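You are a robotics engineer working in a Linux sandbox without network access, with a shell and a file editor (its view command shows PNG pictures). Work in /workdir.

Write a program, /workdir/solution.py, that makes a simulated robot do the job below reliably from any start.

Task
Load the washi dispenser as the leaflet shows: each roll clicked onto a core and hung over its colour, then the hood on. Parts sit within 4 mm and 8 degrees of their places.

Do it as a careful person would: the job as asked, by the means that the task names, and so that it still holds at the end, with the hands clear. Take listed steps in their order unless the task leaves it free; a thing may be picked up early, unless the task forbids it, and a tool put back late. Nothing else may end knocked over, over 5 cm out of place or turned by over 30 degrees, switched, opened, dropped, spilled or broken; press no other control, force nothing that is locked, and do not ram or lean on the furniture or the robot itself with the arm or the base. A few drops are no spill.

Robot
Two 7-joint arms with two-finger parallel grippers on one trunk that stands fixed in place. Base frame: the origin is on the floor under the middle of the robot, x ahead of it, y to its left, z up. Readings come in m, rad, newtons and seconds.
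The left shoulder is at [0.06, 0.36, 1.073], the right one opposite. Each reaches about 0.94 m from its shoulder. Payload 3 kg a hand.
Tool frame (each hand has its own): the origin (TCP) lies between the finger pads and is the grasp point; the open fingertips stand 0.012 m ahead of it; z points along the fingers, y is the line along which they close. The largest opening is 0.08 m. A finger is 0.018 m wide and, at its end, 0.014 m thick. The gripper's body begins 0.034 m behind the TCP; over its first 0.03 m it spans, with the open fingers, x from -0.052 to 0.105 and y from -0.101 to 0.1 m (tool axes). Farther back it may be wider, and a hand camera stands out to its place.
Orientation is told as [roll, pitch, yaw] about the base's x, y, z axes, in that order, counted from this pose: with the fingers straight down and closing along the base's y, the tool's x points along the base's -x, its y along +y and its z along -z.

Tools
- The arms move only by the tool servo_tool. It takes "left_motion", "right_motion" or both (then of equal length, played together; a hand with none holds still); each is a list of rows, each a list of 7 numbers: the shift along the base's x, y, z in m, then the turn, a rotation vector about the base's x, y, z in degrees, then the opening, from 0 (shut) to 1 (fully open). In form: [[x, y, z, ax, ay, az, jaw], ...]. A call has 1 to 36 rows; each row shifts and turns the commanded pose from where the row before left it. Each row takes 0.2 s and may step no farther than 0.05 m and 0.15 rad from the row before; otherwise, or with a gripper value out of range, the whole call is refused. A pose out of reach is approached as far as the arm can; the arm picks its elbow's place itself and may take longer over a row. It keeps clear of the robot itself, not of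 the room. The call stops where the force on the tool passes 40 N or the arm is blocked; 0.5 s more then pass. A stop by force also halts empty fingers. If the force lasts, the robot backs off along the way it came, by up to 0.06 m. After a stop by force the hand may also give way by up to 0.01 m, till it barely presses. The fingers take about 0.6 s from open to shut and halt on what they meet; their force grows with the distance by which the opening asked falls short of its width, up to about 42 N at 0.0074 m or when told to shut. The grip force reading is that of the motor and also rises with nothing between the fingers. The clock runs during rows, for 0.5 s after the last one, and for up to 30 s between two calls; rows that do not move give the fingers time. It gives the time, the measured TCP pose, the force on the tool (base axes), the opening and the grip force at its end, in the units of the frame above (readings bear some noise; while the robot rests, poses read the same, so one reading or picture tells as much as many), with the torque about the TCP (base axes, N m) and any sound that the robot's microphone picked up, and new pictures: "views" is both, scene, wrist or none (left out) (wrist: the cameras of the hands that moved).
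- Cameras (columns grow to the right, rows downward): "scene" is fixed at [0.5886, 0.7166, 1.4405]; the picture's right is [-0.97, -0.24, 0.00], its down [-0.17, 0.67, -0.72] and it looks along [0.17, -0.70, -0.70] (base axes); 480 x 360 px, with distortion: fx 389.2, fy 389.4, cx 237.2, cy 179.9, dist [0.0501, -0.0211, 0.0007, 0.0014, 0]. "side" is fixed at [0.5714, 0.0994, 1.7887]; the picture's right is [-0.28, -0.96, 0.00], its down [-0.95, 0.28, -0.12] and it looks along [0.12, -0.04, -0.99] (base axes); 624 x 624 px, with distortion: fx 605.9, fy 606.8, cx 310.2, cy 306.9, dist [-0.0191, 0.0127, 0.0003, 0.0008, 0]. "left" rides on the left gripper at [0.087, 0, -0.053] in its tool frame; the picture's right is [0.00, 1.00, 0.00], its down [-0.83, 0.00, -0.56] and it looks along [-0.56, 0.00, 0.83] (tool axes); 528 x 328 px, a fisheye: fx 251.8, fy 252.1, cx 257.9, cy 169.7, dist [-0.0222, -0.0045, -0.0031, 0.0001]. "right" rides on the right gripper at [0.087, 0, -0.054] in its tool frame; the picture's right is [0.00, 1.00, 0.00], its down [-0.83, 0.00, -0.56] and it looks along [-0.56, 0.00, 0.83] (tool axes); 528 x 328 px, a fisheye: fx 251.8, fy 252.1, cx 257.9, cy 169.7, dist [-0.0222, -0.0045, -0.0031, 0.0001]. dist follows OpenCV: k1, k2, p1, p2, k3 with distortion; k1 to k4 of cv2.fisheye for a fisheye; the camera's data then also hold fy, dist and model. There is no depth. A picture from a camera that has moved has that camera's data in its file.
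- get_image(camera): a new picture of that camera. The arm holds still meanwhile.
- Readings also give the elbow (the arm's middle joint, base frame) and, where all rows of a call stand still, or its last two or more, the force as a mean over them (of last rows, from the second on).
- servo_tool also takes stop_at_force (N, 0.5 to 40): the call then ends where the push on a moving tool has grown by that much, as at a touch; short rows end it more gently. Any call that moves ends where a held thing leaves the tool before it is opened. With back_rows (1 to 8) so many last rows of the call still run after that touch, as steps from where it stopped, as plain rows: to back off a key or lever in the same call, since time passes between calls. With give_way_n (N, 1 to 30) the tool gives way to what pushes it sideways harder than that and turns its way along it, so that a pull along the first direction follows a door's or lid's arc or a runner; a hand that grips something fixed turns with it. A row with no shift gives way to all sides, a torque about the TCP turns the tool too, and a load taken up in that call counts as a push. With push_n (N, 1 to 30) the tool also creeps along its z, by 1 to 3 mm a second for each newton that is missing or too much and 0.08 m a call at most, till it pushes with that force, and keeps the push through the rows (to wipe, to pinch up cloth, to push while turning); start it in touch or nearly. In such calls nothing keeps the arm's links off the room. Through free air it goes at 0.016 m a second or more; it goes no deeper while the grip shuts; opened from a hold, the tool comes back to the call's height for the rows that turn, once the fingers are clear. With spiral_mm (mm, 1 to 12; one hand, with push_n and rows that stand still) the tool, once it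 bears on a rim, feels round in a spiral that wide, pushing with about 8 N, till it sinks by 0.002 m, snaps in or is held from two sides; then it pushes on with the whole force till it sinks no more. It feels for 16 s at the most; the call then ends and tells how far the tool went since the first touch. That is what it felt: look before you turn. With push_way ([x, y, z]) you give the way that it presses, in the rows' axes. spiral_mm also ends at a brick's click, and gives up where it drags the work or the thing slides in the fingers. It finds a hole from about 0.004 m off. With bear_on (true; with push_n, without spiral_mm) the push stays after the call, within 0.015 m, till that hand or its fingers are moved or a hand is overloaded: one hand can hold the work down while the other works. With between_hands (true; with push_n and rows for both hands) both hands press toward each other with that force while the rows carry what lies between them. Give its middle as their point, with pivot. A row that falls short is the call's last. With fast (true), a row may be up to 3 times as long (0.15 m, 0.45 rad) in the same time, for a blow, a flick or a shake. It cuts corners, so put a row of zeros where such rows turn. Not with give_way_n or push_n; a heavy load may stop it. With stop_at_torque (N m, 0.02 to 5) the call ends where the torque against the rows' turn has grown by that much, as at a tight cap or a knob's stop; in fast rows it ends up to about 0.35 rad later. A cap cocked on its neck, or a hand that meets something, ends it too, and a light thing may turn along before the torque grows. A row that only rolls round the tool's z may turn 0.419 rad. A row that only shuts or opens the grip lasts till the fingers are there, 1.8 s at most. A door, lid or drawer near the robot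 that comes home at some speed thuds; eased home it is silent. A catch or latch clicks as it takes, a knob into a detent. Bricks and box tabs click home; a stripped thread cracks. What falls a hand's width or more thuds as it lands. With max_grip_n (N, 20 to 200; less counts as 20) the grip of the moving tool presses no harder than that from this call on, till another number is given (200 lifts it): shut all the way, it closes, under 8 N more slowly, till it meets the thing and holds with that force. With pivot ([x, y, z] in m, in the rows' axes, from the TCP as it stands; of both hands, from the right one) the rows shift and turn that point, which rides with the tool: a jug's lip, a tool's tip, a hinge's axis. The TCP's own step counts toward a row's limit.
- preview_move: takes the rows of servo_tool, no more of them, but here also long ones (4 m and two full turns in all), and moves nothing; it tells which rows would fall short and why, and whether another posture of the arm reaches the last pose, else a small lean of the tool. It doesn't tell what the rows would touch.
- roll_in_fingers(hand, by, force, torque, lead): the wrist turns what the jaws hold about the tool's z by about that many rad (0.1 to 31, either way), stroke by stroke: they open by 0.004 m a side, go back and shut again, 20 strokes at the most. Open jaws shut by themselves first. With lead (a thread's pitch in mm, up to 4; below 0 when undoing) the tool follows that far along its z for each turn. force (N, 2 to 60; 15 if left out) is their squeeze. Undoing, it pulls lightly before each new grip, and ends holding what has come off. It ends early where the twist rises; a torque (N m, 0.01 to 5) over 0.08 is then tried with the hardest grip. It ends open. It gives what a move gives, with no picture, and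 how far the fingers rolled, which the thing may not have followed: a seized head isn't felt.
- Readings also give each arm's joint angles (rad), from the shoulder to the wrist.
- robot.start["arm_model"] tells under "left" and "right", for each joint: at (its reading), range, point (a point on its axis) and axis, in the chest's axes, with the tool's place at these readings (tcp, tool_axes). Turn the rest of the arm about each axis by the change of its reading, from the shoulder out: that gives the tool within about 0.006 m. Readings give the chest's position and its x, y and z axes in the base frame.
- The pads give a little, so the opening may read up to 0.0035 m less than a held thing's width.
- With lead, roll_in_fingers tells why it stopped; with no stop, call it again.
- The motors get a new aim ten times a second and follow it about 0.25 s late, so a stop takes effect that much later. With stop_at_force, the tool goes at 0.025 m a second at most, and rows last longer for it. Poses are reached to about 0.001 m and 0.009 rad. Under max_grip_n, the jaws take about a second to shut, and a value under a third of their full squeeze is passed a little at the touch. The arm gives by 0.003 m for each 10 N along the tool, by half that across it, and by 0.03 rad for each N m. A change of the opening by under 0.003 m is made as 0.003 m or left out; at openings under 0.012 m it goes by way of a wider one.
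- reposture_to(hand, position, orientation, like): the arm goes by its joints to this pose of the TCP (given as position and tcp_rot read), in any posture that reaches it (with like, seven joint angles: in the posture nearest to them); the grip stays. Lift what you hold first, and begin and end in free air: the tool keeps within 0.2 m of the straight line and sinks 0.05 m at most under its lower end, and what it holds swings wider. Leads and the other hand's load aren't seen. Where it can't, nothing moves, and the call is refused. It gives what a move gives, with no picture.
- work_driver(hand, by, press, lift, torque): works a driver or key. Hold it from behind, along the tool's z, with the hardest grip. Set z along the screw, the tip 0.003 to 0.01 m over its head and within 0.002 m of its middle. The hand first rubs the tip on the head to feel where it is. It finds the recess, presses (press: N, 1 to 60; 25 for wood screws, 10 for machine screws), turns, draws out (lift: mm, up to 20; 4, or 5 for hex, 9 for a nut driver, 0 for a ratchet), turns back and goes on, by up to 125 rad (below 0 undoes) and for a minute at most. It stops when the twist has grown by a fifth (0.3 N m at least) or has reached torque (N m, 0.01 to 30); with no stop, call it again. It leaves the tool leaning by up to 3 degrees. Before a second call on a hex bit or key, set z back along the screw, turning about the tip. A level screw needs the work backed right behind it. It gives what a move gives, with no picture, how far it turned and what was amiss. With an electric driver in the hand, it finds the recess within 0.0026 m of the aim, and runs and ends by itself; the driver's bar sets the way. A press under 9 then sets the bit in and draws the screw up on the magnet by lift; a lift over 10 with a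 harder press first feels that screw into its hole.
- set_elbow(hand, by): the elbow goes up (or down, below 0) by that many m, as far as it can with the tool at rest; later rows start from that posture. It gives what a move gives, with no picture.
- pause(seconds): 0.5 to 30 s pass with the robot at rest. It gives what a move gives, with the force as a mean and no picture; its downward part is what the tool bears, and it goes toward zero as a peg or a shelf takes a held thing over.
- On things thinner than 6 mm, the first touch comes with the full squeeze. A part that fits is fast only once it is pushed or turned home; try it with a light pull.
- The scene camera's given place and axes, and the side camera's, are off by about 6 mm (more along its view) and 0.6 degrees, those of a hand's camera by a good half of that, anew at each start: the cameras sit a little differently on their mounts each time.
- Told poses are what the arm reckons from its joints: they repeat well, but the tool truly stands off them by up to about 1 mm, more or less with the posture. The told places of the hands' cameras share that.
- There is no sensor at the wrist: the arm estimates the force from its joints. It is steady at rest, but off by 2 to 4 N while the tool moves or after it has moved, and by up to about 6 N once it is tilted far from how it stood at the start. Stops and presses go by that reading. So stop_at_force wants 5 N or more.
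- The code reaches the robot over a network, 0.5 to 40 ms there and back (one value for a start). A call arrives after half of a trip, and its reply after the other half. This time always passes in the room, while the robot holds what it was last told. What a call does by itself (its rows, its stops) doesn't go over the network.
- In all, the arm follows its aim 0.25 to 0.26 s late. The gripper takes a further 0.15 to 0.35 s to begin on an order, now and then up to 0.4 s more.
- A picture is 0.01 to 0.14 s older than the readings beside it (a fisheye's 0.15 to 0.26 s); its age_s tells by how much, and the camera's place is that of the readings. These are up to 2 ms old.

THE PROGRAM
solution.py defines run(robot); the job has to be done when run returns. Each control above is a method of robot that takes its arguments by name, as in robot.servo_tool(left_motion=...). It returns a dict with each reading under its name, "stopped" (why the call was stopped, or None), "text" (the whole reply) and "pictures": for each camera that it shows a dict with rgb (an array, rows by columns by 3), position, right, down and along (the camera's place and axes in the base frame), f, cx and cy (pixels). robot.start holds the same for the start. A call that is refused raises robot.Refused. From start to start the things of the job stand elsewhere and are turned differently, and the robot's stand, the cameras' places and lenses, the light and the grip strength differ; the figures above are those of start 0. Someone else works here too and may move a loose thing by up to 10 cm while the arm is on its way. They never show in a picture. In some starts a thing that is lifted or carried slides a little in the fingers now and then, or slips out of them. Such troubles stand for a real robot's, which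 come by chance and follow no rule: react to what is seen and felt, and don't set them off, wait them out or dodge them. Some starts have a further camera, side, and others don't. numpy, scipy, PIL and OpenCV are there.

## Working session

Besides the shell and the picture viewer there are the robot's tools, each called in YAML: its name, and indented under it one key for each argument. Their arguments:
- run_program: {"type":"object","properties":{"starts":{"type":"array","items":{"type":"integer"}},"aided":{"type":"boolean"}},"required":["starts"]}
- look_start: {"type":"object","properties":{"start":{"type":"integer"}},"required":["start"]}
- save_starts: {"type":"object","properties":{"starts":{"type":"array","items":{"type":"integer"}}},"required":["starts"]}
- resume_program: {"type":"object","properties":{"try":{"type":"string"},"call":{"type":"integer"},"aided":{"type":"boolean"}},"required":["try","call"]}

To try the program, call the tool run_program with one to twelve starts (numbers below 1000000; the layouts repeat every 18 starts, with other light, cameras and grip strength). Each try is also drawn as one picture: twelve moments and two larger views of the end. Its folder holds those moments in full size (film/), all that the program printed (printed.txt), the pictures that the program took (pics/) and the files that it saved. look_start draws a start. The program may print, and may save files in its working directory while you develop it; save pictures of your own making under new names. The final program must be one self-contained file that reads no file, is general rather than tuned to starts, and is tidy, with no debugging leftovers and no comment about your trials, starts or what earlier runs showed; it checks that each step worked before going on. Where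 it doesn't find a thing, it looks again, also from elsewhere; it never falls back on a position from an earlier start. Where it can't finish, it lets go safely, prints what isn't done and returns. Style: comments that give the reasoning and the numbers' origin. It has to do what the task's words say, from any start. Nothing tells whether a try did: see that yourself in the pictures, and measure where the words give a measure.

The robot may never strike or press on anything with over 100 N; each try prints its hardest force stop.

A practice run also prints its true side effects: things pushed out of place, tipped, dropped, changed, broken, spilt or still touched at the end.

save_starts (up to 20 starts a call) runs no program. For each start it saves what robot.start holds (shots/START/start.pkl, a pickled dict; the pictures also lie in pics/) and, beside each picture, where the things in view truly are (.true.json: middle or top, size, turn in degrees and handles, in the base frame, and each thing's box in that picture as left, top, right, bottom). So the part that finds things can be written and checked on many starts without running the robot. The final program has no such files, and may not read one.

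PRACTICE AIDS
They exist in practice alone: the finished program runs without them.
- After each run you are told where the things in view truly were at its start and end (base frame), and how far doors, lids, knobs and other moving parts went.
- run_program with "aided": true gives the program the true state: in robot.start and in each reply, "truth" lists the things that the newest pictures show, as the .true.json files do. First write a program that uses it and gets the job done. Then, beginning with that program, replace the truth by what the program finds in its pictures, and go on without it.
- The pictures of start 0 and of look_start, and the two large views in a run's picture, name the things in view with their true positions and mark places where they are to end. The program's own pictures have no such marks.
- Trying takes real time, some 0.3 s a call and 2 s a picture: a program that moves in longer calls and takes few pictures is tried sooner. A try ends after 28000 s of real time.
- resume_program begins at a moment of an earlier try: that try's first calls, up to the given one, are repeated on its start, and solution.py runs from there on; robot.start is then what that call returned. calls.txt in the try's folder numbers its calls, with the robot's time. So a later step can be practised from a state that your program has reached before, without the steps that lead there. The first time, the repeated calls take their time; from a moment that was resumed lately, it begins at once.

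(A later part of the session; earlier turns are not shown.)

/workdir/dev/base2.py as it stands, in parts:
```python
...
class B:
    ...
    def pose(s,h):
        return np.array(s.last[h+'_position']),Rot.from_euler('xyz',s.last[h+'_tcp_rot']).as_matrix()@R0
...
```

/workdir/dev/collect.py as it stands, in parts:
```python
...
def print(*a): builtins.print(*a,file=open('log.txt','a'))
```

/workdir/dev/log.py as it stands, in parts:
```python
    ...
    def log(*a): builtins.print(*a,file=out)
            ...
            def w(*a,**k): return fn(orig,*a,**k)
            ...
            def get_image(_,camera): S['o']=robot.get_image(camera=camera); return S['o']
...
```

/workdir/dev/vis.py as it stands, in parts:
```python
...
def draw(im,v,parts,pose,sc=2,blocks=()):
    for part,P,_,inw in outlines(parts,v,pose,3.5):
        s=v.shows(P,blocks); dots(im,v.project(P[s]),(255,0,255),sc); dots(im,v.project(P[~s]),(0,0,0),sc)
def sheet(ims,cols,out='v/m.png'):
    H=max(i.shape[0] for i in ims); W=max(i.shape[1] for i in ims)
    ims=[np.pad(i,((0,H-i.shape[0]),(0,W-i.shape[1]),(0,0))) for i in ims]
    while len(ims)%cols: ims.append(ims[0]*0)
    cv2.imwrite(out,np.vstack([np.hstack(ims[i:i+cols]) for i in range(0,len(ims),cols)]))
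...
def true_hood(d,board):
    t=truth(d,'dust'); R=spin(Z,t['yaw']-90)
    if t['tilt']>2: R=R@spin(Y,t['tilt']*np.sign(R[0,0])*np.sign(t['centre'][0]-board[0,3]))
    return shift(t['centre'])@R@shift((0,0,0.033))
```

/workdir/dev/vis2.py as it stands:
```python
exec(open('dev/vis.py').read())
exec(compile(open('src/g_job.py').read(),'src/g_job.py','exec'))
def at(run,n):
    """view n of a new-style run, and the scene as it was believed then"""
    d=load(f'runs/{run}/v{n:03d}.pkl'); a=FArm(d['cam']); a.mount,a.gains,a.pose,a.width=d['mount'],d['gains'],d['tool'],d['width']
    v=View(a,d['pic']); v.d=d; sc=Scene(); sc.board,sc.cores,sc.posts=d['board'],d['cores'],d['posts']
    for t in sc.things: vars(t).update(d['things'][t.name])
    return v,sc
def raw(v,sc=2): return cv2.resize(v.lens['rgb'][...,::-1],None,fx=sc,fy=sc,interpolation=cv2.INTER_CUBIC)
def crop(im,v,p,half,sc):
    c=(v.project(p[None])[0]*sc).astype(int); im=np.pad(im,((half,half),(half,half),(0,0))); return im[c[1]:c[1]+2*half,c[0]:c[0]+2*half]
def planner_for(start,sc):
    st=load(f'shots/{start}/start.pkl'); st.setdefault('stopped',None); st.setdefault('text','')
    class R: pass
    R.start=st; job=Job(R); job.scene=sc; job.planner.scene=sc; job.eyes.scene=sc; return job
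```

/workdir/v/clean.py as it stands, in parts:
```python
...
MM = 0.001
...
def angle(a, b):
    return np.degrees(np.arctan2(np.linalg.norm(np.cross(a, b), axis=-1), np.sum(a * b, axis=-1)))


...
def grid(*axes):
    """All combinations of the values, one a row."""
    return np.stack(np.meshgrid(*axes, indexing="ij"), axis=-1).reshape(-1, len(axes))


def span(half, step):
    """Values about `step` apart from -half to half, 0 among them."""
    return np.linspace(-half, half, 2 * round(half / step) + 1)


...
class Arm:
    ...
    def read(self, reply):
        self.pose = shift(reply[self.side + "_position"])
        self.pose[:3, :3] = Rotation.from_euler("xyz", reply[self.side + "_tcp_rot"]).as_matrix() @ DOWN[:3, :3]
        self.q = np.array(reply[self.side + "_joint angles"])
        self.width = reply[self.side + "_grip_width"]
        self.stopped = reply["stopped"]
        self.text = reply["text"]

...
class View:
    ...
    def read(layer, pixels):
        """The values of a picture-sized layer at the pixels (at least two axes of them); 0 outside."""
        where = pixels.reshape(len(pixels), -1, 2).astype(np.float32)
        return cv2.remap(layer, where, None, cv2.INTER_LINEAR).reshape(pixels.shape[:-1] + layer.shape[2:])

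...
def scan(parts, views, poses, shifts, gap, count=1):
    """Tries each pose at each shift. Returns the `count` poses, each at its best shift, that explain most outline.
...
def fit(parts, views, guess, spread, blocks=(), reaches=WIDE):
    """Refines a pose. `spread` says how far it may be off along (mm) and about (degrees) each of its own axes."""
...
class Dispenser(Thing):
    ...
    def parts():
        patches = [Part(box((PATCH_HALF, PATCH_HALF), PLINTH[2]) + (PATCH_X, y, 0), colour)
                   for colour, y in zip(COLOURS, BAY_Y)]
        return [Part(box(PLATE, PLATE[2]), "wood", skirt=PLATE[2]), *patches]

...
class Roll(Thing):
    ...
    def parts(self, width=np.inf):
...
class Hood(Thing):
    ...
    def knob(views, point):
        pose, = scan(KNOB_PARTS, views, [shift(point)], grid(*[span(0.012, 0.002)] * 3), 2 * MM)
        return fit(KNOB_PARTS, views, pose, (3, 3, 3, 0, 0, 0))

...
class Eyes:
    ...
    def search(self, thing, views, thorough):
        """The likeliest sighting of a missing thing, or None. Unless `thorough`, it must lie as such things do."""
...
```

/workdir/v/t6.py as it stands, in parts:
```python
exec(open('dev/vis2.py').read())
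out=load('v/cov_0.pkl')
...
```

```bash
cd /workdir && sed -n 270,303p runs/020_start8/log.txt | cut -c1-210; echo; sed -n 160,192p runs/020_start7/log.txt | cut -c1-210
```

```text
  view 70 look<look_around<find right [0.481 0.297 0.869]
  view 71 look<look_around<find right [0.482 0.273 0.87 ]
    search blue roll 0.8s (0.4985 0.2853 0.7637 t160) ag 0.96 sight 1.00 ev 188 err [-0.5  0.3  0.7] tilt 161 ([0.499, 0.285, 0.763], 161)
PLAN t=613 toward_bay<advance<advance blue roll 0.1s ACROSS left cost 12.9 (0.493 0.269 0.776 yaw -98 th 52 sl 13) -> (0.590 -0.064 0.806 yaw -90 th -20 sl 0) h 0.864
PLAN t=613 toward_bay<advance<advance blue roll 1.1s HALF_WAY right cost 7.4 (0.489 0.278 0.780 yaw 62 th -32 sl -17) -> (0.526 -0.171 0.786 yaw 90 th 44 sl -10) h 0.834
  view 72 pick<pick1 right [0.49  0.278 0.835]
    confirm blue roll True ag 0.80 sight 1.00 (0.4981 0.2850 0.7641 t159) moved 0.7 mm 1.6 deg err [-0.9  0.   1.1] tilt 161
      play right 1 12 aim [0.4888 0.2781 0.7798] err [-0.4 -0.   0.5] F [1.1, -0.1, 0.4] w 0.064  
      play right 1 aim [0.4888 0.2781 0.7798] err [-0.1 -0.3 -0.3] F [0.6, 0.7, -0.4] w 0.0  
    !! pick failed blue roll
PLAN t=626 toward_bay<advance<advance blue roll 0.1s ACROSS left cost 13.2 (0.493 0.270 0.776 yaw -98 th 51 sl 12) -> (0.590 -0.065 0.805 yaw -90 th -20 sl -0) h 0.863
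PLAN t=626 toward_bay<advance<advance blue roll 5.0s HALF_WAY right cost 8.7 (0.482 0.280 0.782 yaw 41 th -37 sl -21) -> (0.529 -0.208 0.789 yaw 90 th 45 sl -0) h 0.837
  view 73 pick<pick1 left [0.494 0.271 0.831]
    confirm blue roll !!! LOST ag 0.05 sight 0.97 (0.4981 0.2850 0.7641 t159) ([0.501, 0.311, 0.763], 161)
    !! pick failed blue roll
    !!! missing after bring blue roll
  view 74 look<find left [0.482 0.284 0.927]
    search blue roll 0.4s (0.5013 0.3109 0.7635 t160) ag 0.97 sight 1.00 ev 77 err [ 0.3 -0.1  0.5] tilt 161 ([0.501, 0.311, 0.763], 161)
  view 75 look<look_around<find left [0.478 0.327 0.882]
  view 76 look<look_around<find left [0.478 0.295 0.882]
    search blue roll 0.8s (0.5019 0.3112 0.7637 t160) ag 0.94 sight 1.00 ev 180 err [0.9 0.2 0.7] tilt 161 ([0.501, 0.311, 0.763], 161)
PLAN t=659 toward_bay<advance<advance blue roll 11.9s HALF_WAY left cost 7.7 (0.507 0.310 0.772 yaw 148 th -27 sl 11) -> (0.704 -0.141 0.778 yaw 135 th 45 sl -0) h 0.856
  view 77 pick<pick1 left [0.507 0.311 0.827]
    confirm blue roll True ag 0.78 sight 0.80 (0.5009 0.3112 0.7635 t157) moved 1.0 mm 3.8 deg err [-0.1  0.2  0.5] tilt 161
      play left 1 12 aim [0.5048 0.3105 0.7715] err [-0.3  0.5 -0.4] F [0.8, -0.6, 0.9] w 0.0636  
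      play left 1 aim [0.5048 0.3105 0.7715] err [-0.1  0.7  0. ] F [-0.1, -0.4, 2.4] w 0.043  
  view 78 set_down<toward_bay left [ 0.704 -0.14   0.826]
    in_hand blue roll ag 0.91 slid [-0.   0.9 -0.7] turned 3.3 err [-1.   0.6 -0.8] tilt 95
      play left 1 6 aim [ 0.7043 -0.1412  0.7737] err [ 0.5 -0.8  3.8] F [-0.8, 2.6, -0.8] w 0.043 ['the left wrist leant on something, up to 16 N', 'heard: pop'] !!!
    lower -0.2 
      play left 1 aim [ 0.7043 -0.1412  0.7737] err [ 0.4 -1.8  4.7] F [-0.9, 3.6, -0.9] w 0.0454 ['the left wrist leant on something, up to 22 N'] !!!
      play left 1 aim [ 0.7043 -0.1412  0.7737] err [ 0.1 -1.3  3.3] F [-0.9, 2.1, 0.5] w 0.0645 ['the left wrist leant on something, up to 20 N'] !!!
      play left 4 aim [ 0.7043 -0.1412  0.8287] err [ 0.1 -0.1 -0.1] F [-0.1, 2.8, -1.7] w 0.0645 ['the left wrist leant on something, up to 15 N'] !!!
PLAN t=699 toward_bay<advance<advance blue roll 0.1s ACROSS right cost 0.6 (0.709 -0.146 0.774 yaw 135 th 0 sl -0) -> (0.590 -0.071 0.790 yaw 90 th 0 sl -0) h 0.838

  view 48 look<look_around<find left [0.6   0.045 0.875]
  view 49 look<look_around<find left [0.602 0.02  0.875]
    search orange roll 0.7s (0.6177 0.0335 0.7634 t20) ag 0.91 sight 1.00 ev 168 err [-0.3  0.5  0.4] tilt 19 ([0.618, 0.033, 0.763], 19)
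PLAN t=422 toward_bay<advance<advance orange roll 1.2s HALF_WAY left cost 7.8 (0.611 0.045 0.779 yaw -83 th -34 sl 17) -> (0.579 -0.016 0.785 yaw -135 th 45 sl -0) h 0.833
  view 50 pick<pick1 left [0.612 0.044 0.835]
    confirm orange roll True ag 0.93 sight 0.99 (0.6176 0.0332 0.7635 t19) moved 0.3 mm 1.0 deg err [-0.4  0.2  0.5] tilt 19
      play left 1 12 aim [0.6118 0.0438 0.7786] err [ 0.3 -0.3  0.3] F [2.8, -1.5, -0.3] w 0.0636  
      play left 1 aim [0.6118 0.0438 0.7786] err [ 0.2 -0.2 -0.1] F [2.6, -1.4, -0.3] w 0.0  
    !! pick failed orange roll
PLAN t=441 toward_bay<advance<advance orange roll 1.4s HALF_WAY left cost 9.3 (0.625 0.031 0.775 yaw -180 th -30 sl -12) -> (0.582 -0.013 0.781 yaw -135 th 45 sl -0) h 0.829
  view 51 pick<pick1 left [0.625 0.031 0.83 ]
    confirm orange roll !!! LOST ag 0.13 sight 0.62 (0.6176 0.0332 0.7635 t19) ([0.621, 0.01, 0.763], 19)
    !! pick failed orange roll
    !!! missing after bring orange roll
  view 52 look<find left [0.606 0.03  0.919]
    search orange roll 0.3s (0.6216 0.0099 0.7616 t158) ag 0.99 sight 1.00 ev 78 err [ 0.6 -0.1 -1.4] tilt 19 ([0.621, 0.01, 0.763], 19)
  view 53 look<look_around<find left [0.604 0.02  0.873]
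  view 54 look<look_around<find left [ 0.606 -0.004  0.872]
    search orange roll 0.6s (0.6208 0.0101 0.7635 t19) ag 0.93 sight 1.00 ev 177 err [-0.2  0.1  0.5] tilt 19 ([0.621, 0.01, 0.763], 19)
PLAN t=463 toward_bay<advance<advance orange roll 1.1s HALF_WAY left cost 7.8 (0.613 0.018 0.780 yaw -72 th -28 sl 18) -> (0.579 -0.016 0.783 yaw -135 th 52 sl -0) h 0.831
  view 55 pick<pick1 left [0.612 0.018 0.835]
    confirm orange roll True ag 1.00 sight 1.00 (0.6205 0.0101 0.7637 t19) moved 0.3 mm 0.6 deg err [-0.5  0.1  0.7] tilt 19
      play left 1 12 aim [0.6132 0.0174 0.7791] err [-0.  -0.2  0.3] F [1.6, 0.3, 0.3] w 0.0642  
      play left 1 aim [0.6132 0.0174 0.7791] err [-0.4 -0.1 -0. ] F [0.9, 1.3, -1.4] w 0.0  
    !! pick failed orange roll
PLAN t=480 toward_bay<advance<advance orange roll 1.3s HALF_WAY left cost 8.6 (0.627 0.007 0.776 yaw -179 th -24 sl -13) -> (0.581 -0.014 0.780 yaw -135 th 52 sl 0) h 0.828
  view 56 pick<pick1 left [0.627 0.008 0.832]
    confirm orange roll !!! LOST ag 0.12 sight 0.73 (0.6205 0.0101 0.7637 t19) ([0.634, -0.037, 0.763], 19)
    !! pick failed orange roll
    !!! missing after bring orange roll
  view 57 look<find left [0.609 0.008 0.919]
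    search orange roll 0.3s (0.6350 -0.0372 0.7629 t22) ag 0.96 sight 1.00 ev 72 err [ 1.  -0.2 -0.1] tilt 19 ([0.634, -0.037, 0.763], 19)
  view 58 look<look_around<find left [ 0.616 -0.027  0.874]
```

```bash
cd /workdir && sed -n '522,$p' runs/020_start7/log.txt | grep -v -E 'view|play.* 1 6 ' | cut -c1-150 | awk 'NR<62 || NR>150'
```

```text
    hung orange roll True [-0.5 -0.8 -0.1] 0.2
    hung yellow roll True [-0.5  0.9  0. ] 0.6
    hung green roll True [-0.4  0.9 -0.3] 1.0
    hung blue roll True [ 0.3 -0.   0. ] 1.0
    hung purple roll True [0.3 0.1 0. ] 0.8
    confirm hood True ag 0.68 sight 0.95 (0.5624 -0.2444 0.8252 t2) moved 8.3 mm 2.3 deg err [-4.5  0.9  4.2] tilt 0 dyaw -1.4 !!!
PLAN t=1306 cover hood 0.3s BY_KNOB right cost 1.4 (0.562 -0.244 0.827 yaw -0 th -2 sl -1) -> (0.687 -0.025 0.830 yaw 3 th 0 sl 0) h 0.895
    confirm hood True ag 0.69 sight 0.97 (0.5620 -0.2447 0.8250 t3) moved 0.5 mm 0.3 deg err [-4.7  0.5  4.1] tilt 0 dyaw -1.4 !!!
      play right 1 12 aim [ 0.562  -0.2447  0.8267] err [ 0.1 -0.6  0.4] F [0.1, -0.3, 0.3] w 0.0465  
      play right 1 aim [ 0.562  -0.2447  0.8267] err [ 0.3 -0.1  0.4] F [-2.4, -0.2, -0.8] w 0.0192  
    in_hand hood ag 0.31 slid [1.1 0.4 0.7] turned 1.5 err [-4.1 -0.8  4. ] tilt 2 dyaw -1.8 !!!
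    confirm dispenser True ag 1.00 sight 0.43 (0.6869 -0.0252 0.7488 t0) moved 0.4 mm 0.0 deg err [ 0.9 -0.2 -0.2] tilt 0 dyaw -0.1
      play right 3 6 aim [ 0.6873 -0.0254  0.8264] err [-0.1 -0.2 20.3] F [-1.6, 1.6, -0.1] w 0.0189 ['stopped in row 3 (right hand): the force on the
    lower 16.3 !!!
    in_hand hood ag 0.32 slid [-0.3  0.2 -4.8] turned 4.8 err [-5.9  0.3  3.6] tilt 6 dyaw -4.9 !!!
    confirm dispenser True ag 0.95 sight 0.44 (0.6868 -0.0251 0.7489 t0) moved 0.2 mm 0.0 deg err [ 0.8 -0.1 -0.1] tilt 0 dyaw -0.3
      play right 3 6 aim [ 0.6871 -0.0252  0.8264] err [ 0.1  0.6 20.3] F [-2.3, 1.8, -1.0] w 0.0189 ['stopped in row 3 (right hand): the force on the
    lower 16.3 !!!
    in_hand hood ag 0.33 slid [-0.5  0.6 -4.6] turned 3.9 err [-6.   0.9  4.6] tilt 5 dyaw -4.5 !!!
    confirm dispenser True ag 0.95 sight 0.43 (0.6869 -0.0249 0.7489 t0) moved 0.3 mm 0.0 deg err [-0.1  0.1 -0.1] tilt 0 dyaw -0.3
      play right 3 6 aim [ 0.6892 -0.0249  0.8264] err [-0.  -0.6 20.5] F [-1.3, 0.3, -1.4] w 0.0189 ['stopped in row 3 (right hand): the force on the
    lower 16.5 !!!
    in_hand hood ag 0.29 slid [ 0.5  0.2 -5.5] turned 2.4 err [-2.7  0.3  2.8] tilt 6 dyaw -4.4
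    confirm dispenser True ag 0.96 sight 0.43 (0.6873 -0.0251 0.7490 t0) moved 0.4 mm 0.0 deg err [ 0.3 -0.1 -0. ] tilt 0 dyaw -0.3
      play right 3 6 aim [ 0.6856 -0.0253  0.8265] err [ 0.6 -0.  20.2] F [-1.0, 0.3, -1.9] w 0.0189 ['stopped in row 3 (right hand): the force on the
    lower 16.2 !!!
    in_hand hood ag 0.29 slid [-0.   0.2 -2.9] turned 4.0 err [-5.5  0.1  5.8] tilt 4 dyaw -4.4 !!!
    confirm dispenser True ag 0.91 sight 0.44 (0.6872 -0.0255 0.7490 t0) moved 0.4 mm 0.0 deg err [ 0.2 -0.5 -0. ] tilt 0 dyaw -0.3
      play right 3 6 aim [ 0.6874 -0.0236  0.8265] err [ 0.1 -0.  52.7] F [0.3, 2.1, -2.9] w 0.0189 ['stopped in row 2 (right hand): the force on the 
    lower 48.7 !!!
    in_hand hood ag 0.29 slid [ 0.1  0.1 -3.2] turned 1.2 err [-3.7  0.6  5.5] tilt 5 dyaw -5.0 !!!
    confirm dispenser True ag 0.96 sight 0.44 (0.6868 -0.0254 0.7491 t0) moved 0.4 mm 0.0 deg err [-0.2 -0.4  0.1] tilt 0 dyaw -0.3
      play right 3 6 aim [ 0.6873 -0.0275  0.8266] err [-0.8  0.8 21.6] F [-1.2, 3.1, -2.0] w 0.0189 ['stopped in row 3 (right hand): the force on the
    lower 17.6 !!!
    lower 4.9 !!!
    confirm dispenser True ag 0.96 sight 0.42 (0.6875 -0.0258 0.7490 t0) moved 0.8 mm 0.0 deg err [0.5 0.2 0. ] tilt 0 dyaw -0.3
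    confirm red roll True ag 0.83 sight 0.54 (0.6841 0.0514 0.7861 t90) moved 0.9 mm 0.8 deg err [1.1 0.4 0.1] tilt 90
    confirm orange roll True ag 0.79 sight 0.77 (0.6850 0.0201 0.7864 t90) moved 0.9 mm 0.5 deg err [1.  0.1 0.4] tilt 90
    confirm yellow roll True ag 0.83 sight 0.87 (0.6865 -0.0093 0.7861 t91) moved 1.0 mm 1.0 deg err [0.5 0.7 0.1] tilt 90
    confirm green roll True ag 0.75 sight 0.95 (0.6879 -0.0407 0.7861 t90) moved 0.9 mm 0.7 deg err [0.9 0.3 0.1] tilt 90
    confirm blue roll True ag 0.88 sight 0.87 (0.6900 -0.0726 0.7863 t91) moved 0.4 mm 0.9 deg err [1.  0.4 0.3] tilt 90
    confirm purple roll True ag 0.77 sight 0.62 (0.6915 -0.1033 0.7859 t89) moved 0.8 mm 1.2 deg err [ 0.5 -1.3 -0.1] tilt 90
    hung red roll True [ 0.1 -0.8 -0.4] 0.8
    hung orange roll True [-0.4 -0.8 -0.1] 0.5
    hung yellow roll True [-0.2  1.  -0.3] 1.0
    hung green roll True [-0.3  0.7 -0.4] 0.7
    hung blue roll True [ 0.3 -0.1 -0.1] 0.9
    hung purple roll True [ 0.4  0.4 -0.5] 1.2
    confirm hood True ag 0.50 sight 0.95 (0.5608 -0.2437 0.8253 t4) moved 5.3 mm 1.4 deg err [-6.5 -0.1  4.4] tilt 0 dyaw -6.6 !!!
PLAN t=1376 cover hood 0.3s BY_KNOB left cost 1.4 (0.561 -0.244 0.827 yaw -1 th -3 sl -2) -> (0.688 -0.026 0.830 yaw 3 th -0 sl -0) h 0.895
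    confirm hood True ag 0.49 sight 0.97 (0.5646 -0.2448 0.8221 t1) moved 5.1 mm 3.2 deg err [-4.2 -0.1  1.1] tilt 0 dyaw -6.1 !!!
    !! pick failed hood
    confirm dispenser True ag 0.98 sight 0.38 (0.6869 -0.0255 0.7491 t0) moved 0.7 mm 0.0 deg err [-0.1  0.5  0.1] tilt 0 dyaw -0.3
    confirm red roll True ag 0.82 sight 0.66 (0.6830 0.0512 0.7865 t90) moved 1.3 mm 0.2 deg err [-0.   0.2  0.5] tilt 90
    confirm orange roll True ag 0.78 sight 0.93 (0.6842 0.0204 0.7865 t91) moved 1.0 mm 0.7 deg err [0.2 0.4 0.5] tilt 90
    confirm yellow roll True ag 0.88 sight 0.86 (0.6858 -0.0090 0.7865 t91) moved 1.1 mm 0.9 deg err [-0.2  1.   0.5] tilt 90
    confirm green roll True ag 0.80 sight 0.95 (0.6873 -0.0401 0.7861 t91) moved 1.1 mm 1.5 deg err [0.3 0.9 0.1] tilt 90
    confirm blue roll True ag 0.87 sight 0.86 (0.6896 -0.0724 0.7861 t91) moved 0.7 mm 1.3 deg err [0.6 0.6 0.1] tilt 90
    confirm purple roll True ag 0.81 sight 0.78 (0.6908 -0.1030 0.7865 t89) moved 0.5 mm 2.1 deg err [-0.2 -1.   0.5] tilt 90
    hung red roll True [-0.4 -1.2  0. ] 0.2
    hung orange roll True [-0.6 -0.8  0.1] 0.7
    hung purple roll True [-0.3  0.5  0. ] 1.9
    confirm hood True ag 0.53 sight 0.95 (0.5659 -0.2460 0.8207 t0) moved 2.0 mm 1.5 deg err [-0.2 -0.1 -0.3] tilt 0 dyaw -6.1
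PLAN t=1571 cover hood 0.3s BY_KNOB left cost 1.7 (0.566 -0.246 0.822 yaw -20 th 0 sl -0) -> (0.685 -0.025 0.830 yaw -15 th -0 sl -0) h 0.895
    confirm hood True ag 0.55 sight 0.96 (0.5660 -0.2460 0.8206 t0) moved 0.2 mm 0.1 deg err [-0.2 -0.2 -0.4] tilt 0 dyaw -6.1
      play left 1 12 aim [ 0.566  -0.246   0.8223] err [-0.6 -0.   0.1] F [1.3, -0.9, 2.9] w 0.0462  
      play left 1 aim [ 0.566  -0.246   0.8223] err [-0.6 -0.   0. ] F [0.9, -0.9, 2.9] w 0.0192  
    in_hand hood ag 0.30 slid [-0.4  0.6  1.5] turned 3.0 err [-2.1  0.3  0.2] tilt 1 dyaw -7.4
    confirm dispenser True ag 0.99 sight 0.39 (0.6846 -0.0247 0.7491 t0) moved 0.2 mm 0.0 deg err [-0.4  0.3  0.1] tilt 0 dyaw 0.5
      play left 3 6 aim [ 0.6841 -0.0247  0.8263] err [0.5 0.  7.6] F [0.6, -0.8, 1.9] w 0.0191 ['stopped in row 3 (left hand): the force on the tool 
    lower 3.6 !!!
    in_hand hood ag 0.32 slid [-1.2  0.6  2.1] turned 1.7 err [-1.6  1.   0.5] tilt 0 dyaw -5.6
    confirm dispenser True ag 0.96 sight 0.42 (0.6845 -0.0250 0.7488 t0) moved 0.5 mm 0.0 deg err [-0.5 -0.  -0.2] tilt 0 dyaw -0.4
      play left 3 6 aim [ 0.6839 -0.0251  0.8261] err [0.5 0.1 7.9] F [0.6, -0.2, 2.1] w 0.0191 ['stopped in row 3 (left hand): the force on the tool 
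    lower 3.9 !!!
    in_hand hood ag 0.33 slid [-1.4  0.6  2.3] turned 0.9 err [-2.1  1.   1.3] tilt 0 dyaw -6.4
    confirm dispenser True ag 0.96 sight 0.42 (0.6845 -0.0247 0.7489 t0) moved 0.3 mm 0.0 deg err [ 0.5  0.3 -0.1] tilt 0 dyaw -0.3
      play left 3 6 aim [ 0.686  -0.0246  0.8261] err [-1.2  0.1  8.1] F [1.0, -0.9, 1.7] w 0.0191 ['stopped in row 3 (left hand): the force on the to
    lower 4.1 !!!
    in_hand hood ag 0.32 slid [-1.2  0.6  2.2] turned 1.8 err [-1.2  1.3  1.2] tilt 0 dyaw -5.4
    confirm dispenser True ag 0.98 sight 0.42 (0.6845 -0.0249 0.7487 t0) moved 0.3 mm 0.0 deg err [ 0.5  0.1 -0.3] tilt 0 dyaw -0.3
      play left 3 6 aim [ 0.6819 -0.0251  0.8259] err [ 1.  -0.4  8.1] F [-0.6, -0.1, 2.3] w 0.0191 ['stopped in row 3 (left hand): the force on the t
    lower 4.1 !!!
    in_hand hood ag 0.31 slid [-0.4  0.4  1.6] turned 1.1 err [-0.6  0.6 -0.1] tilt 0 dyaw -5.7
    confirm dispenser True ag 0.96 sight 0.42 (0.6843 -0.0249 0.7489 t0) moved 0.2 mm 0.0 deg err [ 0.3  0.1 -0.1] tilt 0 dyaw -0.1
      play left 3 6 aim [ 0.6836 -0.0229  0.8261] err [-0.4 -0.5  9.6] F [0.7, -2.1, 0.5] w 0.0191 ['stopped in row 3 (left hand): the force on the to
    lower 5.6 !!!
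    in_hand hood ag 0.32 slid [-1.1  0.5  2. ] turned 0.6 err [-0.8  0.8  1. ] tilt 1 dyaw -4.9
    confirm dispenser True ag 1.00 sight 0.40 (0.6841 -0.0239 0.7490 t0) moved 1.0 mm 0.0 deg err [ 0.1  0.1 -0. ] tilt 0 dyaw -0.3
      play left 3 6 aim [ 0.6837 -0.0259  0.8262] err [-0.1  0.8  9. ] F [-0.7, 1.0, 1.8] w 0.0191 ['stopped in row 3 (left hand): the force on the to
    lower 5.0 !!!
    lower -0.4 
    confirm dispenser True ag 0.97 sight 0.42 (0.6841 -0.0238 0.7488 t0) moved 0.2 mm 0.0 deg err [ 0.1  0.2 -0.2] tilt 0 dyaw -0.2
    confirm red roll True ag 0.84 sight 0.68 (0.6773 0.0539 0.7858 t90) moved 0.5 mm 0.5 deg err [ 0.3  0.9 -0.2] tilt 90
    confirm orange roll True ag 0.78 sight 0.78 (0.6805 0.0220 0.7862 t90) moved 1.0 mm 0.3 deg err [-0.5  1.   0.2] tilt 90
    confirm yellow roll True ag 0.84 sight 0.89 (0.6831 -0.0074 0.7860 t91) moved 0.9 mm 0.9 deg err [ 0.1  0.6 -0. ] tilt 90
    confirm green roll True ag 0.80 sight 0.96 (0.6853 -0.0384 0.7858 t91) moved 1.0 mm 1.1 deg err [ 0.3  0.6 -0.2] tilt 90
    confirm blue roll True ag 0.88 sight 0.85 (0.6885 -0.0705 0.7859 t91) moved 0.6 mm 0.6 deg err [ 0.5 -0.5 -0.1] tilt 90
    confirm purple roll True ag 0.75 sight 0.67 (0.6909 -0.1010 0.7861 t89) moved 0.6 mm 1.1 deg err [-0.1 -0.   0.1] tilt 90
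    hung red roll True [-0.3 -0.1 -0.4] 0.5
    hung orange roll True [ 0.3 -0.9 -0.1] 0.3
    hung yellow roll True [ 0.3  0.8 -0.2] 0.9
    hung green roll True [-0.   0.9 -0.5] 1.1
    hung blue roll True [ 0.5 -0.2 -0.3] 0.6
    hung purple roll True [ 0.3  0.4 -0.1] 1.1
    confirm hood True ag 0.53 sight 0.95 (0.5667 -0.2466 0.8205 t1) moved 0.6 mm 1.3 deg err [ 0.1  0.1 -0.5] tilt 0 dyaw -7.3
PLAN t=1649 cover hood 0.3s BY_KNOB left cost 1.7 (0.567 -0.247 0.822 yaw -170 th -1 sl 0) -> (0.684 -0.024 0.830 yaw -165 th -0 sl -0) h 0.895
    confirm hood !!! LOST ag 0.44 sight 0.97 (0.5667 -0.2466 0.8205 t1) ([0.566, -0.247, 0.788], 0)
    !! pick failed hood
    !!! missing after bring hood
    search hood 1.8s (0.5663 -0.2466 0.8206 t0) ag 0.90 sight 1.00 ev 275 err [ 0.2  0.3 -0.4] tilt 0 dyaw -0.4 ([0.566, -0.247, 0.788], 0)
    search hood 3.5s (0.5660 -0.2471 0.8209 t0) ag 0.84 sight 1.00 ev 516 err [ 0.1 -0.  -0.1] tilt 0 dyaw -0.2 ([0.566, -0.247, 0.788], 0)
    confirm dispenser True ag 0.96 sight 0.40 (0.6841 -0.0237 0.7491 t0) moved 0.3 mm 0.0 deg err [0.1 0.3 0.1] tilt 0 dyaw -0.3
    confirm red roll True ag 0.82 sight 0.67 (0.6773 0.0535 0.7862 t90) moved 0.6 mm 0.4 deg err [0.3 0.5 0.2] tilt 90
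    confirm orange roll True ag 0.78 sight 0.78 (0.6806 0.0220 0.7865 t91) moved 0.9 mm 0.8 deg err [-0.4  1.   0.5] tilt 90
    confirm yellow roll True ag 0.84 sight 0.89 (0.6830 -0.0074 0.7863 t91) moved 0.9 mm 0.7 deg err [0.  0.6 0.3] tilt 90
    confirm green roll True ag 0.82 sight 0.95 (0.6853 -0.0384 0.7860 t91) moved 1.1 mm 1.3 deg err [ 0.3  0.6 -0. ] tilt 90
    confirm blue roll True ag 0.88 sight 0.84 (0.6885 -0.0704 0.7860 t91) moved 0.7 mm 1.0 deg err [ 0.5 -0.4  0. ] tilt 90
    confirm purple roll True ag 0.73 sight 0.77 (0.6909 -0.1003 0.7860 t91) moved 1.3 mm 1.6 deg err [-0.1  0.7  0. ] tilt 90
    hung red roll True [-0.3 -0.5 -0.3] 0.4
    hung orange roll True [ 0.3 -0.9 -0. ] 0.8
    hung yellow roll True [ 0.3  0.8 -0.1] 0.7
    hung green roll True [ 0.   0.9 -0.5] 1.3
    hung blue roll True [ 0.6 -0.1 -0.5] 1.0
    hung purple roll True [ 0.4  1.2 -0.4] 1.6
    confirm hood True ag 0.74 sight 0.96 (0.5665 -0.2468 0.8207 t0) moved 0.6 mm 0.3 deg err [ 0.4  0.3 -0.3] tilt 0 dyaw -0.4
PLAN t=1695 cover hood 0.3s BY_KNOB left cost 1.7 (0.567 -0.247 0.822 yaw -173 th -0 sl -0) -> (0.684 -0.024 0.830 yaw -175 th 0 sl 0) h 0.895
    confirm hood True ag 0.70 sight 0.97 (0.5665 -0.2469 0.8207 t0) moved 0.1 mm 0.1 deg err [ 0.5  0.2 -0.3] tilt 0 dyaw -0.4
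      play left 1 12 aim [ 0.5665 -0.2469  0.8224] err [-0.2  0.4  0.1] F [0.8, -0.6, 2.2] w 0.0461  
      play left 1 aim [ 0.5665 -0.2469  0.8224] err [-0.4 -0.5  0. ] F [1.1, 0.1, 1.8] w 0.0193  
    in_hand hood ag 0.58 slid [ 0.1 -0.9  0.8] turned 0.3 err [-0.  -0.4  0.5] tilt 0 dyaw -0.1
    confirm dispenser True ag 0.97 sight 0.12 (0.6841 -0.0237 0.7491 t0) moved 0.0 mm 0.0 deg err [0.1 0.3 0.1] tilt 0 dyaw -0.3
      play left 3 6 aim [ 0.6836 -0.0233  0.8255] err [ 0.2 -0.5  4. ] F [2.0, -0.7, 3.2] w 0.0193 ['stopped in row 3 (left hand): the force on the to
    lower -0.0 
    knob [ 0.7  0.1 -2.2] ag 0.77
```

```bash
cd /workdir && awk '$2>680 && $2<702' runs/020_start8/calls.txt; sed -n 436,447p runs/020_start7/log.txt | cut -c1-190; sed -n 514,530p runs/020_start7/log.txt | grep -E 'view|hood' | cut -c1-150;  cat > solution.py <<'E'
import numpy as np, cv2
def run(robot):
    print(robot.start["text"])
    for cam in ("scene","side","right"):
        try:
            r=robot.get_image(camera=cam)
            cv2.imwrite(f"my_{cam}.png", r["pictures"][cam]["rgb"][...,::-1])
        except Exception as e: print(cam,e)
E
python - <<'E'
import re,glob,numpy as np
rows=[]
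for f in sorted(glob.glob('runs/01[78]_*/log.txt')+glob.glob('runs/020_*/log.txt')):
    L=open(f).read().split('\n')
    for i,l in enumerate(L):
        m=re.match(r'\s+confirm (\w+) roll True .*?\((\S+) (\S+) (\S+) t(\d+)\)',l)
        if m and ' 12 aim' in L[i+1]+L[i+2]:
            j=i+1 if ' 12 aim' in L[i+1] else i+2
            a=np.array(re.search(r'aim \[(.*?)\]',L[j])[1].split(),float); w=re.search(r' w (\S+)',L[j+1])
            d=np.linalg.norm(a-np.array(m.groups()[1:4],float))*1000
            if d>9 and w:
                ih=[x for x in L[j+2:j+6] if 'in_hand' in x or 'STRESS' in x or 'left the' in x]
                rows.append((round(d,1),int(m[5]),float(w[1]),f[5:-8],j+1,ih and ih[0].strip()[:75]))
for r in sorted(rows):
    if r[0]>12 and r[2]>0.03 or r[2]<0.01: print(*r)
E
```

```text
369 681.0 s servo_tool
370 681.0 s get_image
371 682.5 s servo_tool
372 684.1 s servo_tool
373 685.7 s servo_tool
374 693.0 s servo_tool
375 693.0 s get_image
376 694.5 s servo_tool
377 695.6 s servo_tool
378 697.0 s servo_tool
379 698.1 s servo_tool
380 699.4 s servo_tool
381 701.4 s servo_tool
   !!! STRESS drop hood  row 28 of 28 [ 0.569 -0.246  0.89 ]
    !!! missing after bring hood
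  view 120 look<find left [ 0.558 -0.196  0.918]
    search hood 5.2s (0.5619 -0.2389 0.8313 t1) ag 0.70 sight 1.00 ev 211 err [-7.3  6.2 10.3] tilt 0 dyaw 0.1 !!! ([0.57, -0.245, 0.788], 0)
  view 121 look<look_around<find left [ 0.544 -0.228  0.942]
  view 122 look<look_around<find left [ 0.546 -0.253  0.942]
    search hood 3.6s (0.5693 -0.2449 0.8207 t0) ag 0.72 sight 1.00 ev 370 err [-0.7  0.1 -0.3] tilt 0 dyaw 0.1 ([0.57, -0.245, 0.788], 0)
PLAN t=1114 toward_bay<advance<advance purple roll 4.3s HALF_WAY left cost 4.1 (0.731 0.298 0.791 yaw -100 th -45 sl 0) -> (0.588 -0.027 0.773 yaw -132 th 45 sl -0) h 0.831
  view 123 pick<pick1 left [0.731 0.298 0.846]
    confirm purple roll True ag 0.91 sight 1.00 (0.7299 0.2956 0.7899 t0) moved 1.4 mm 0.2 deg err [-0.1 -0.4 -0.1] tilt 0
      play left 1 12 aim [0.7303 0.2977 0.792 ] err [0.  0.1 0.2] F [1.3, 1.3, -0.2] w 0.0642  
      play left 1 aim [0.7303 0.2977 0.792 ] err [-0.5 -0.1  0.5] F [0.5, 1.4, -0.3] w 0.0433  
  view 143 look<look_around<cover right [ 0.548 -0.233  0.886]
  view 144 look<look_around<cover right [ 0.55  -0.261  0.886]
    confirm hood True ag 0.68 sight 0.95 (0.5624 -0.2444 0.8252 t2) moved 8.3 mm 2.3 deg err [-4.5  0.9  4.2] tilt 0 dyaw -1.4 !!!
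PLAN t=1306 cover hood 0.3s BY_KNOB right cost 1.4 (0.562 -0.244 0.827 yaw -0 th -2 sl -1) -> (0.687 -0.025 0.830 yaw 3 th 0 sl 0) h 0.895
12.4 1 0.0407 018_start1 283 in_hand purple roll ag 1.00 slid [ 0.9 -1.   0.3] turned 0.8 err [ 1.3  0.1
12.5 19 0.041 018_start6 106 in_hand orange roll ag 0.98 slid [-0.1  0.4  0.2] turned 1.8 err [0.1 1.1 0
12.6 161 0.043 020_start7 492 in_hand purple roll ag 0.98 slid [-0.8  1.1 -0.7] turned 1.2 err [ 0.3 -0.3
12.6 179 0.042 020_start8 369 in_hand purple roll ag 1.00 slid [ 0.3  0.2 -1.9] turned 0.6 err [0.5 0.5 0
12.8 19 0.0426 020_start3 309 in_hand blue roll ag 0.83 slid [-0.2 -0.2 -0.8] turned 1.7 err [-0.2 -1.1 -
13.0 19 0.0427 020_start3 297 !!! STRESS drop blue roll True row 4 of 23 [0.513 0.175 0.868]
13.1 18 0.0407 017_start16 29 in_hand red roll ag 0.90 slid [-0.7  0.9  1.1] turned 1.7 err [-0.6  0.9  0
13.6 19 0.0426 018_start2 322 in_hand blue roll ag 0.95 slid [ 0.5 -0.5  0.9] turned 0.6 err [-0.2 -0.2  
14.4 18 0.0422 018_start6 55 in_hand red roll ag 0.95 slid [ 0.7 -1.  -0.4] turned 1.4 err [ 0.4 -0.3  1
15.5 90 0.04 020_start14 461 !!! STRESS drop purple roll False row 18 of 29 [ 0.61  -0.079  0.815]
17.8 161 0.0419 018_start1 133 in_hand orange roll ag 0.98 slid [-0.2 -0.2 -0.3] turned 1.3 err [-0.8 -0.2
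18.5 19 0.0 020_start7 182 []
19.3 19 0.0 020_start7 166 []
19.5 159 0.0 020_start8 277 []
```

resume_program:
  try: "020_start8"
  call: 378

```text
start 8: the program ran to its end; ended at 697 s after 3 calls; force stops 0; side effects: washi roll4 is still touched; washi roll1 is still touched; picture: runs/021_start8/film.png
truly, at the start (base frame, m): tape core middle [0.54, 0.14, 0.79], turned 90.0 degrees; tape core middle [0.54, 0.218, 0.79], turned 90.0 degrees; tape core middle [0.54, 0.296, 0.79], turned 90.0 degrees; tape core middle [0.63, 0.14, 0.79], turned 90.0 degrees; tape core middle [0.63, 0.218, 0.79], turned 90.0 degrees; tape core middle [0.63, 0.296, 0.79], turned 90.0 degrees; dust hood middle [0.742, -0.34, 0.785], turned 77.0 degrees; red washi roll middle [0.444, -0.36, 0.756], turned -149.0 degrees; orange washi roll middle [0.498, -0.027, 0.756], turned -34.0 degrees; yellow washi roll middle [0.757, -0.073, 0.753], turned 64.0 degrees; green washi roll middle [0.63, -0.346, 0.756], turned 90.0 degrees; blue washi roll middle [0.717, -0.187, 0.756], turned 11.0 degrees; purple washi roll middle [0.67, 0.062, 0.756], turned -178.0 degrees; washi dispenser middle [0.59, -0.025, 0.772], turned -90.0 degrees; loading board middle [0.59, -0.025, 0.76], turned -90.0 degrees; dispenser leaflet middle [0.913, -0.059, 0.873], turned -88.0 degrees
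truly, at the end (base frame, m): tape core middle [0.591, 0.053, 0.786], turned 0.0 degrees; tape core middle [0.591, -0.009, 0.786], turned 0.0 degrees; tape core middle [0.708, -0.148, 0.771], turned -137.0 degrees; tape core middle [0.592, 0.021, 0.786], turned 180.0 degrees; tape core middle [0.591, -0.041, 0.786], turned 0.0 degrees; tape core middle [0.632, 0.296, 0.79], turned 90.0 degrees; dust hood middle [0.743, -0.34, 0.785], turned 77.0 degrees; red washi roll middle [0.591, 0.053, 0.786], turned 180.0 degrees; orange washi roll middle [0.592, 0.02, 0.785], turned 1.0 degrees; yellow washi roll middle [0.591, -0.009, 0.786], turned 0.0 degrees; green washi roll middle [0.591, -0.041, 0.786], turned 0.0 degrees; blue washi roll middle [0.708, -0.148, 0.771], turned 43.0 degrees; purple washi roll middle [0.671, 0.062, 0.756], turned -178.0 degrees; washi dispenser middle [0.591, -0.025, 0.772], turned -90.0 degrees; loading board middle [0.591, -0.025, 0.76], turned -90.0 degrees; dispenser leaflet middle [0.913, -0.059, 0.873], turned -88.0 degrees
time: 697.0
left_position: [0.7047, -0.1428, 0.7785]
left_tcp_rot: [0.002, 0.847, 2.33]
left_ft_force: [-0.9, 3.6, -0.9]
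left_mean force: [-1.26, 3.36, -0.99]
left_ft_torque: [0.0, -0.14, -0.2]
left_grip_width: 0.0454
left_gripper_force: 0.1
left_joint angles: [0.464, 1.192, 0.159, 1.339, -0.546, -0.223, -2.909]
left_elbow: [0.344, 0.203, 1.114]
right_position: [0.2995, -0.3602, 1.3005]
right_tcp_rot: [0.0, -0.002, 0.0]
right_ft_force: [0.9, 0.1, 0.4]
right_mean force: [0.91, 0.06, 0.37]
right_ft_torque: [0.08, 0.18, -0.01]
right_grip_width: 0.0645
right_gripper_force: 0.1
right_joint angles: [0.049, -0.911, -0.023, 2.231, -0.019, 1.822, 0.03]
right_elbow: [-0.139, -0.3711, 1.3322]
left joints allow a turn about the tool's z of: [1.396, -6.283]
the left wrist leant on something, up to 22 N
chest position: [-0.0004, 0.0001, 1.0729]
chest axes: [[1.0, 0.0, 0.0005], [0.0, 1.0, 0.0], [-0.0005, 0.0, 1.0]]
```

```bash
cd /workdir && export OMP_NUM_THREADS=1 OPENBLAS_NUM_THREADS=1 && cat > v/t7.py <<'E'
exec(open('dev/vis2.py').read())
(v1,sc),(v2,_)=at('020_start7',143),at('020_start7',144); V=[v1,v2]; hood=sc.hood; parts=hood.parts()
T=true_hood(v1.d,sc.board); print(T[:3,3],hood.pose[:3,3])
shifted = scan(parts, V, [hood.pose], grid(span(0.016, 0.002), span(0.016, 0.002), (0,)), 2 * MM)
ims=[]
for g in (hood.pose,shifted[0]):
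    f=fit(parts,V,g,hood.spread); print(((g-T)[:3,3]*1000).round(1),((f.pose-T)[:3,3]*1000).round(1),angle(f.pose[:3,2],Z).round(1),f.agreement,f.evidence)
    for v in V:
        im=raw(v,2); draw(im,v,parts,f.pose,2); ims.append(im[60:600,180:880])
k=hood.knob(V,hood.pose[:3,3]); print('knob',((k.pose-T)[:3,3]*1000).round(1),k.agreement,k.evidence)
sheet(ims,2)
E
python v/t7.py
```

```text
[ 0.568 -0.246  0.821] [ 0.56929987 -0.24490717  0.82066345]
[ 1.3  1.1 -0.3] [-5.6  1.6  4.2] 2.3 0.6845466155810983 412.5
[-0.7  1.1 -0.3] [-5.7  1.6  4.2] 2.4 0.6845466155810983 412.5
knob [ 0.7  0.3 -0.4] 0.84375 49.0
```

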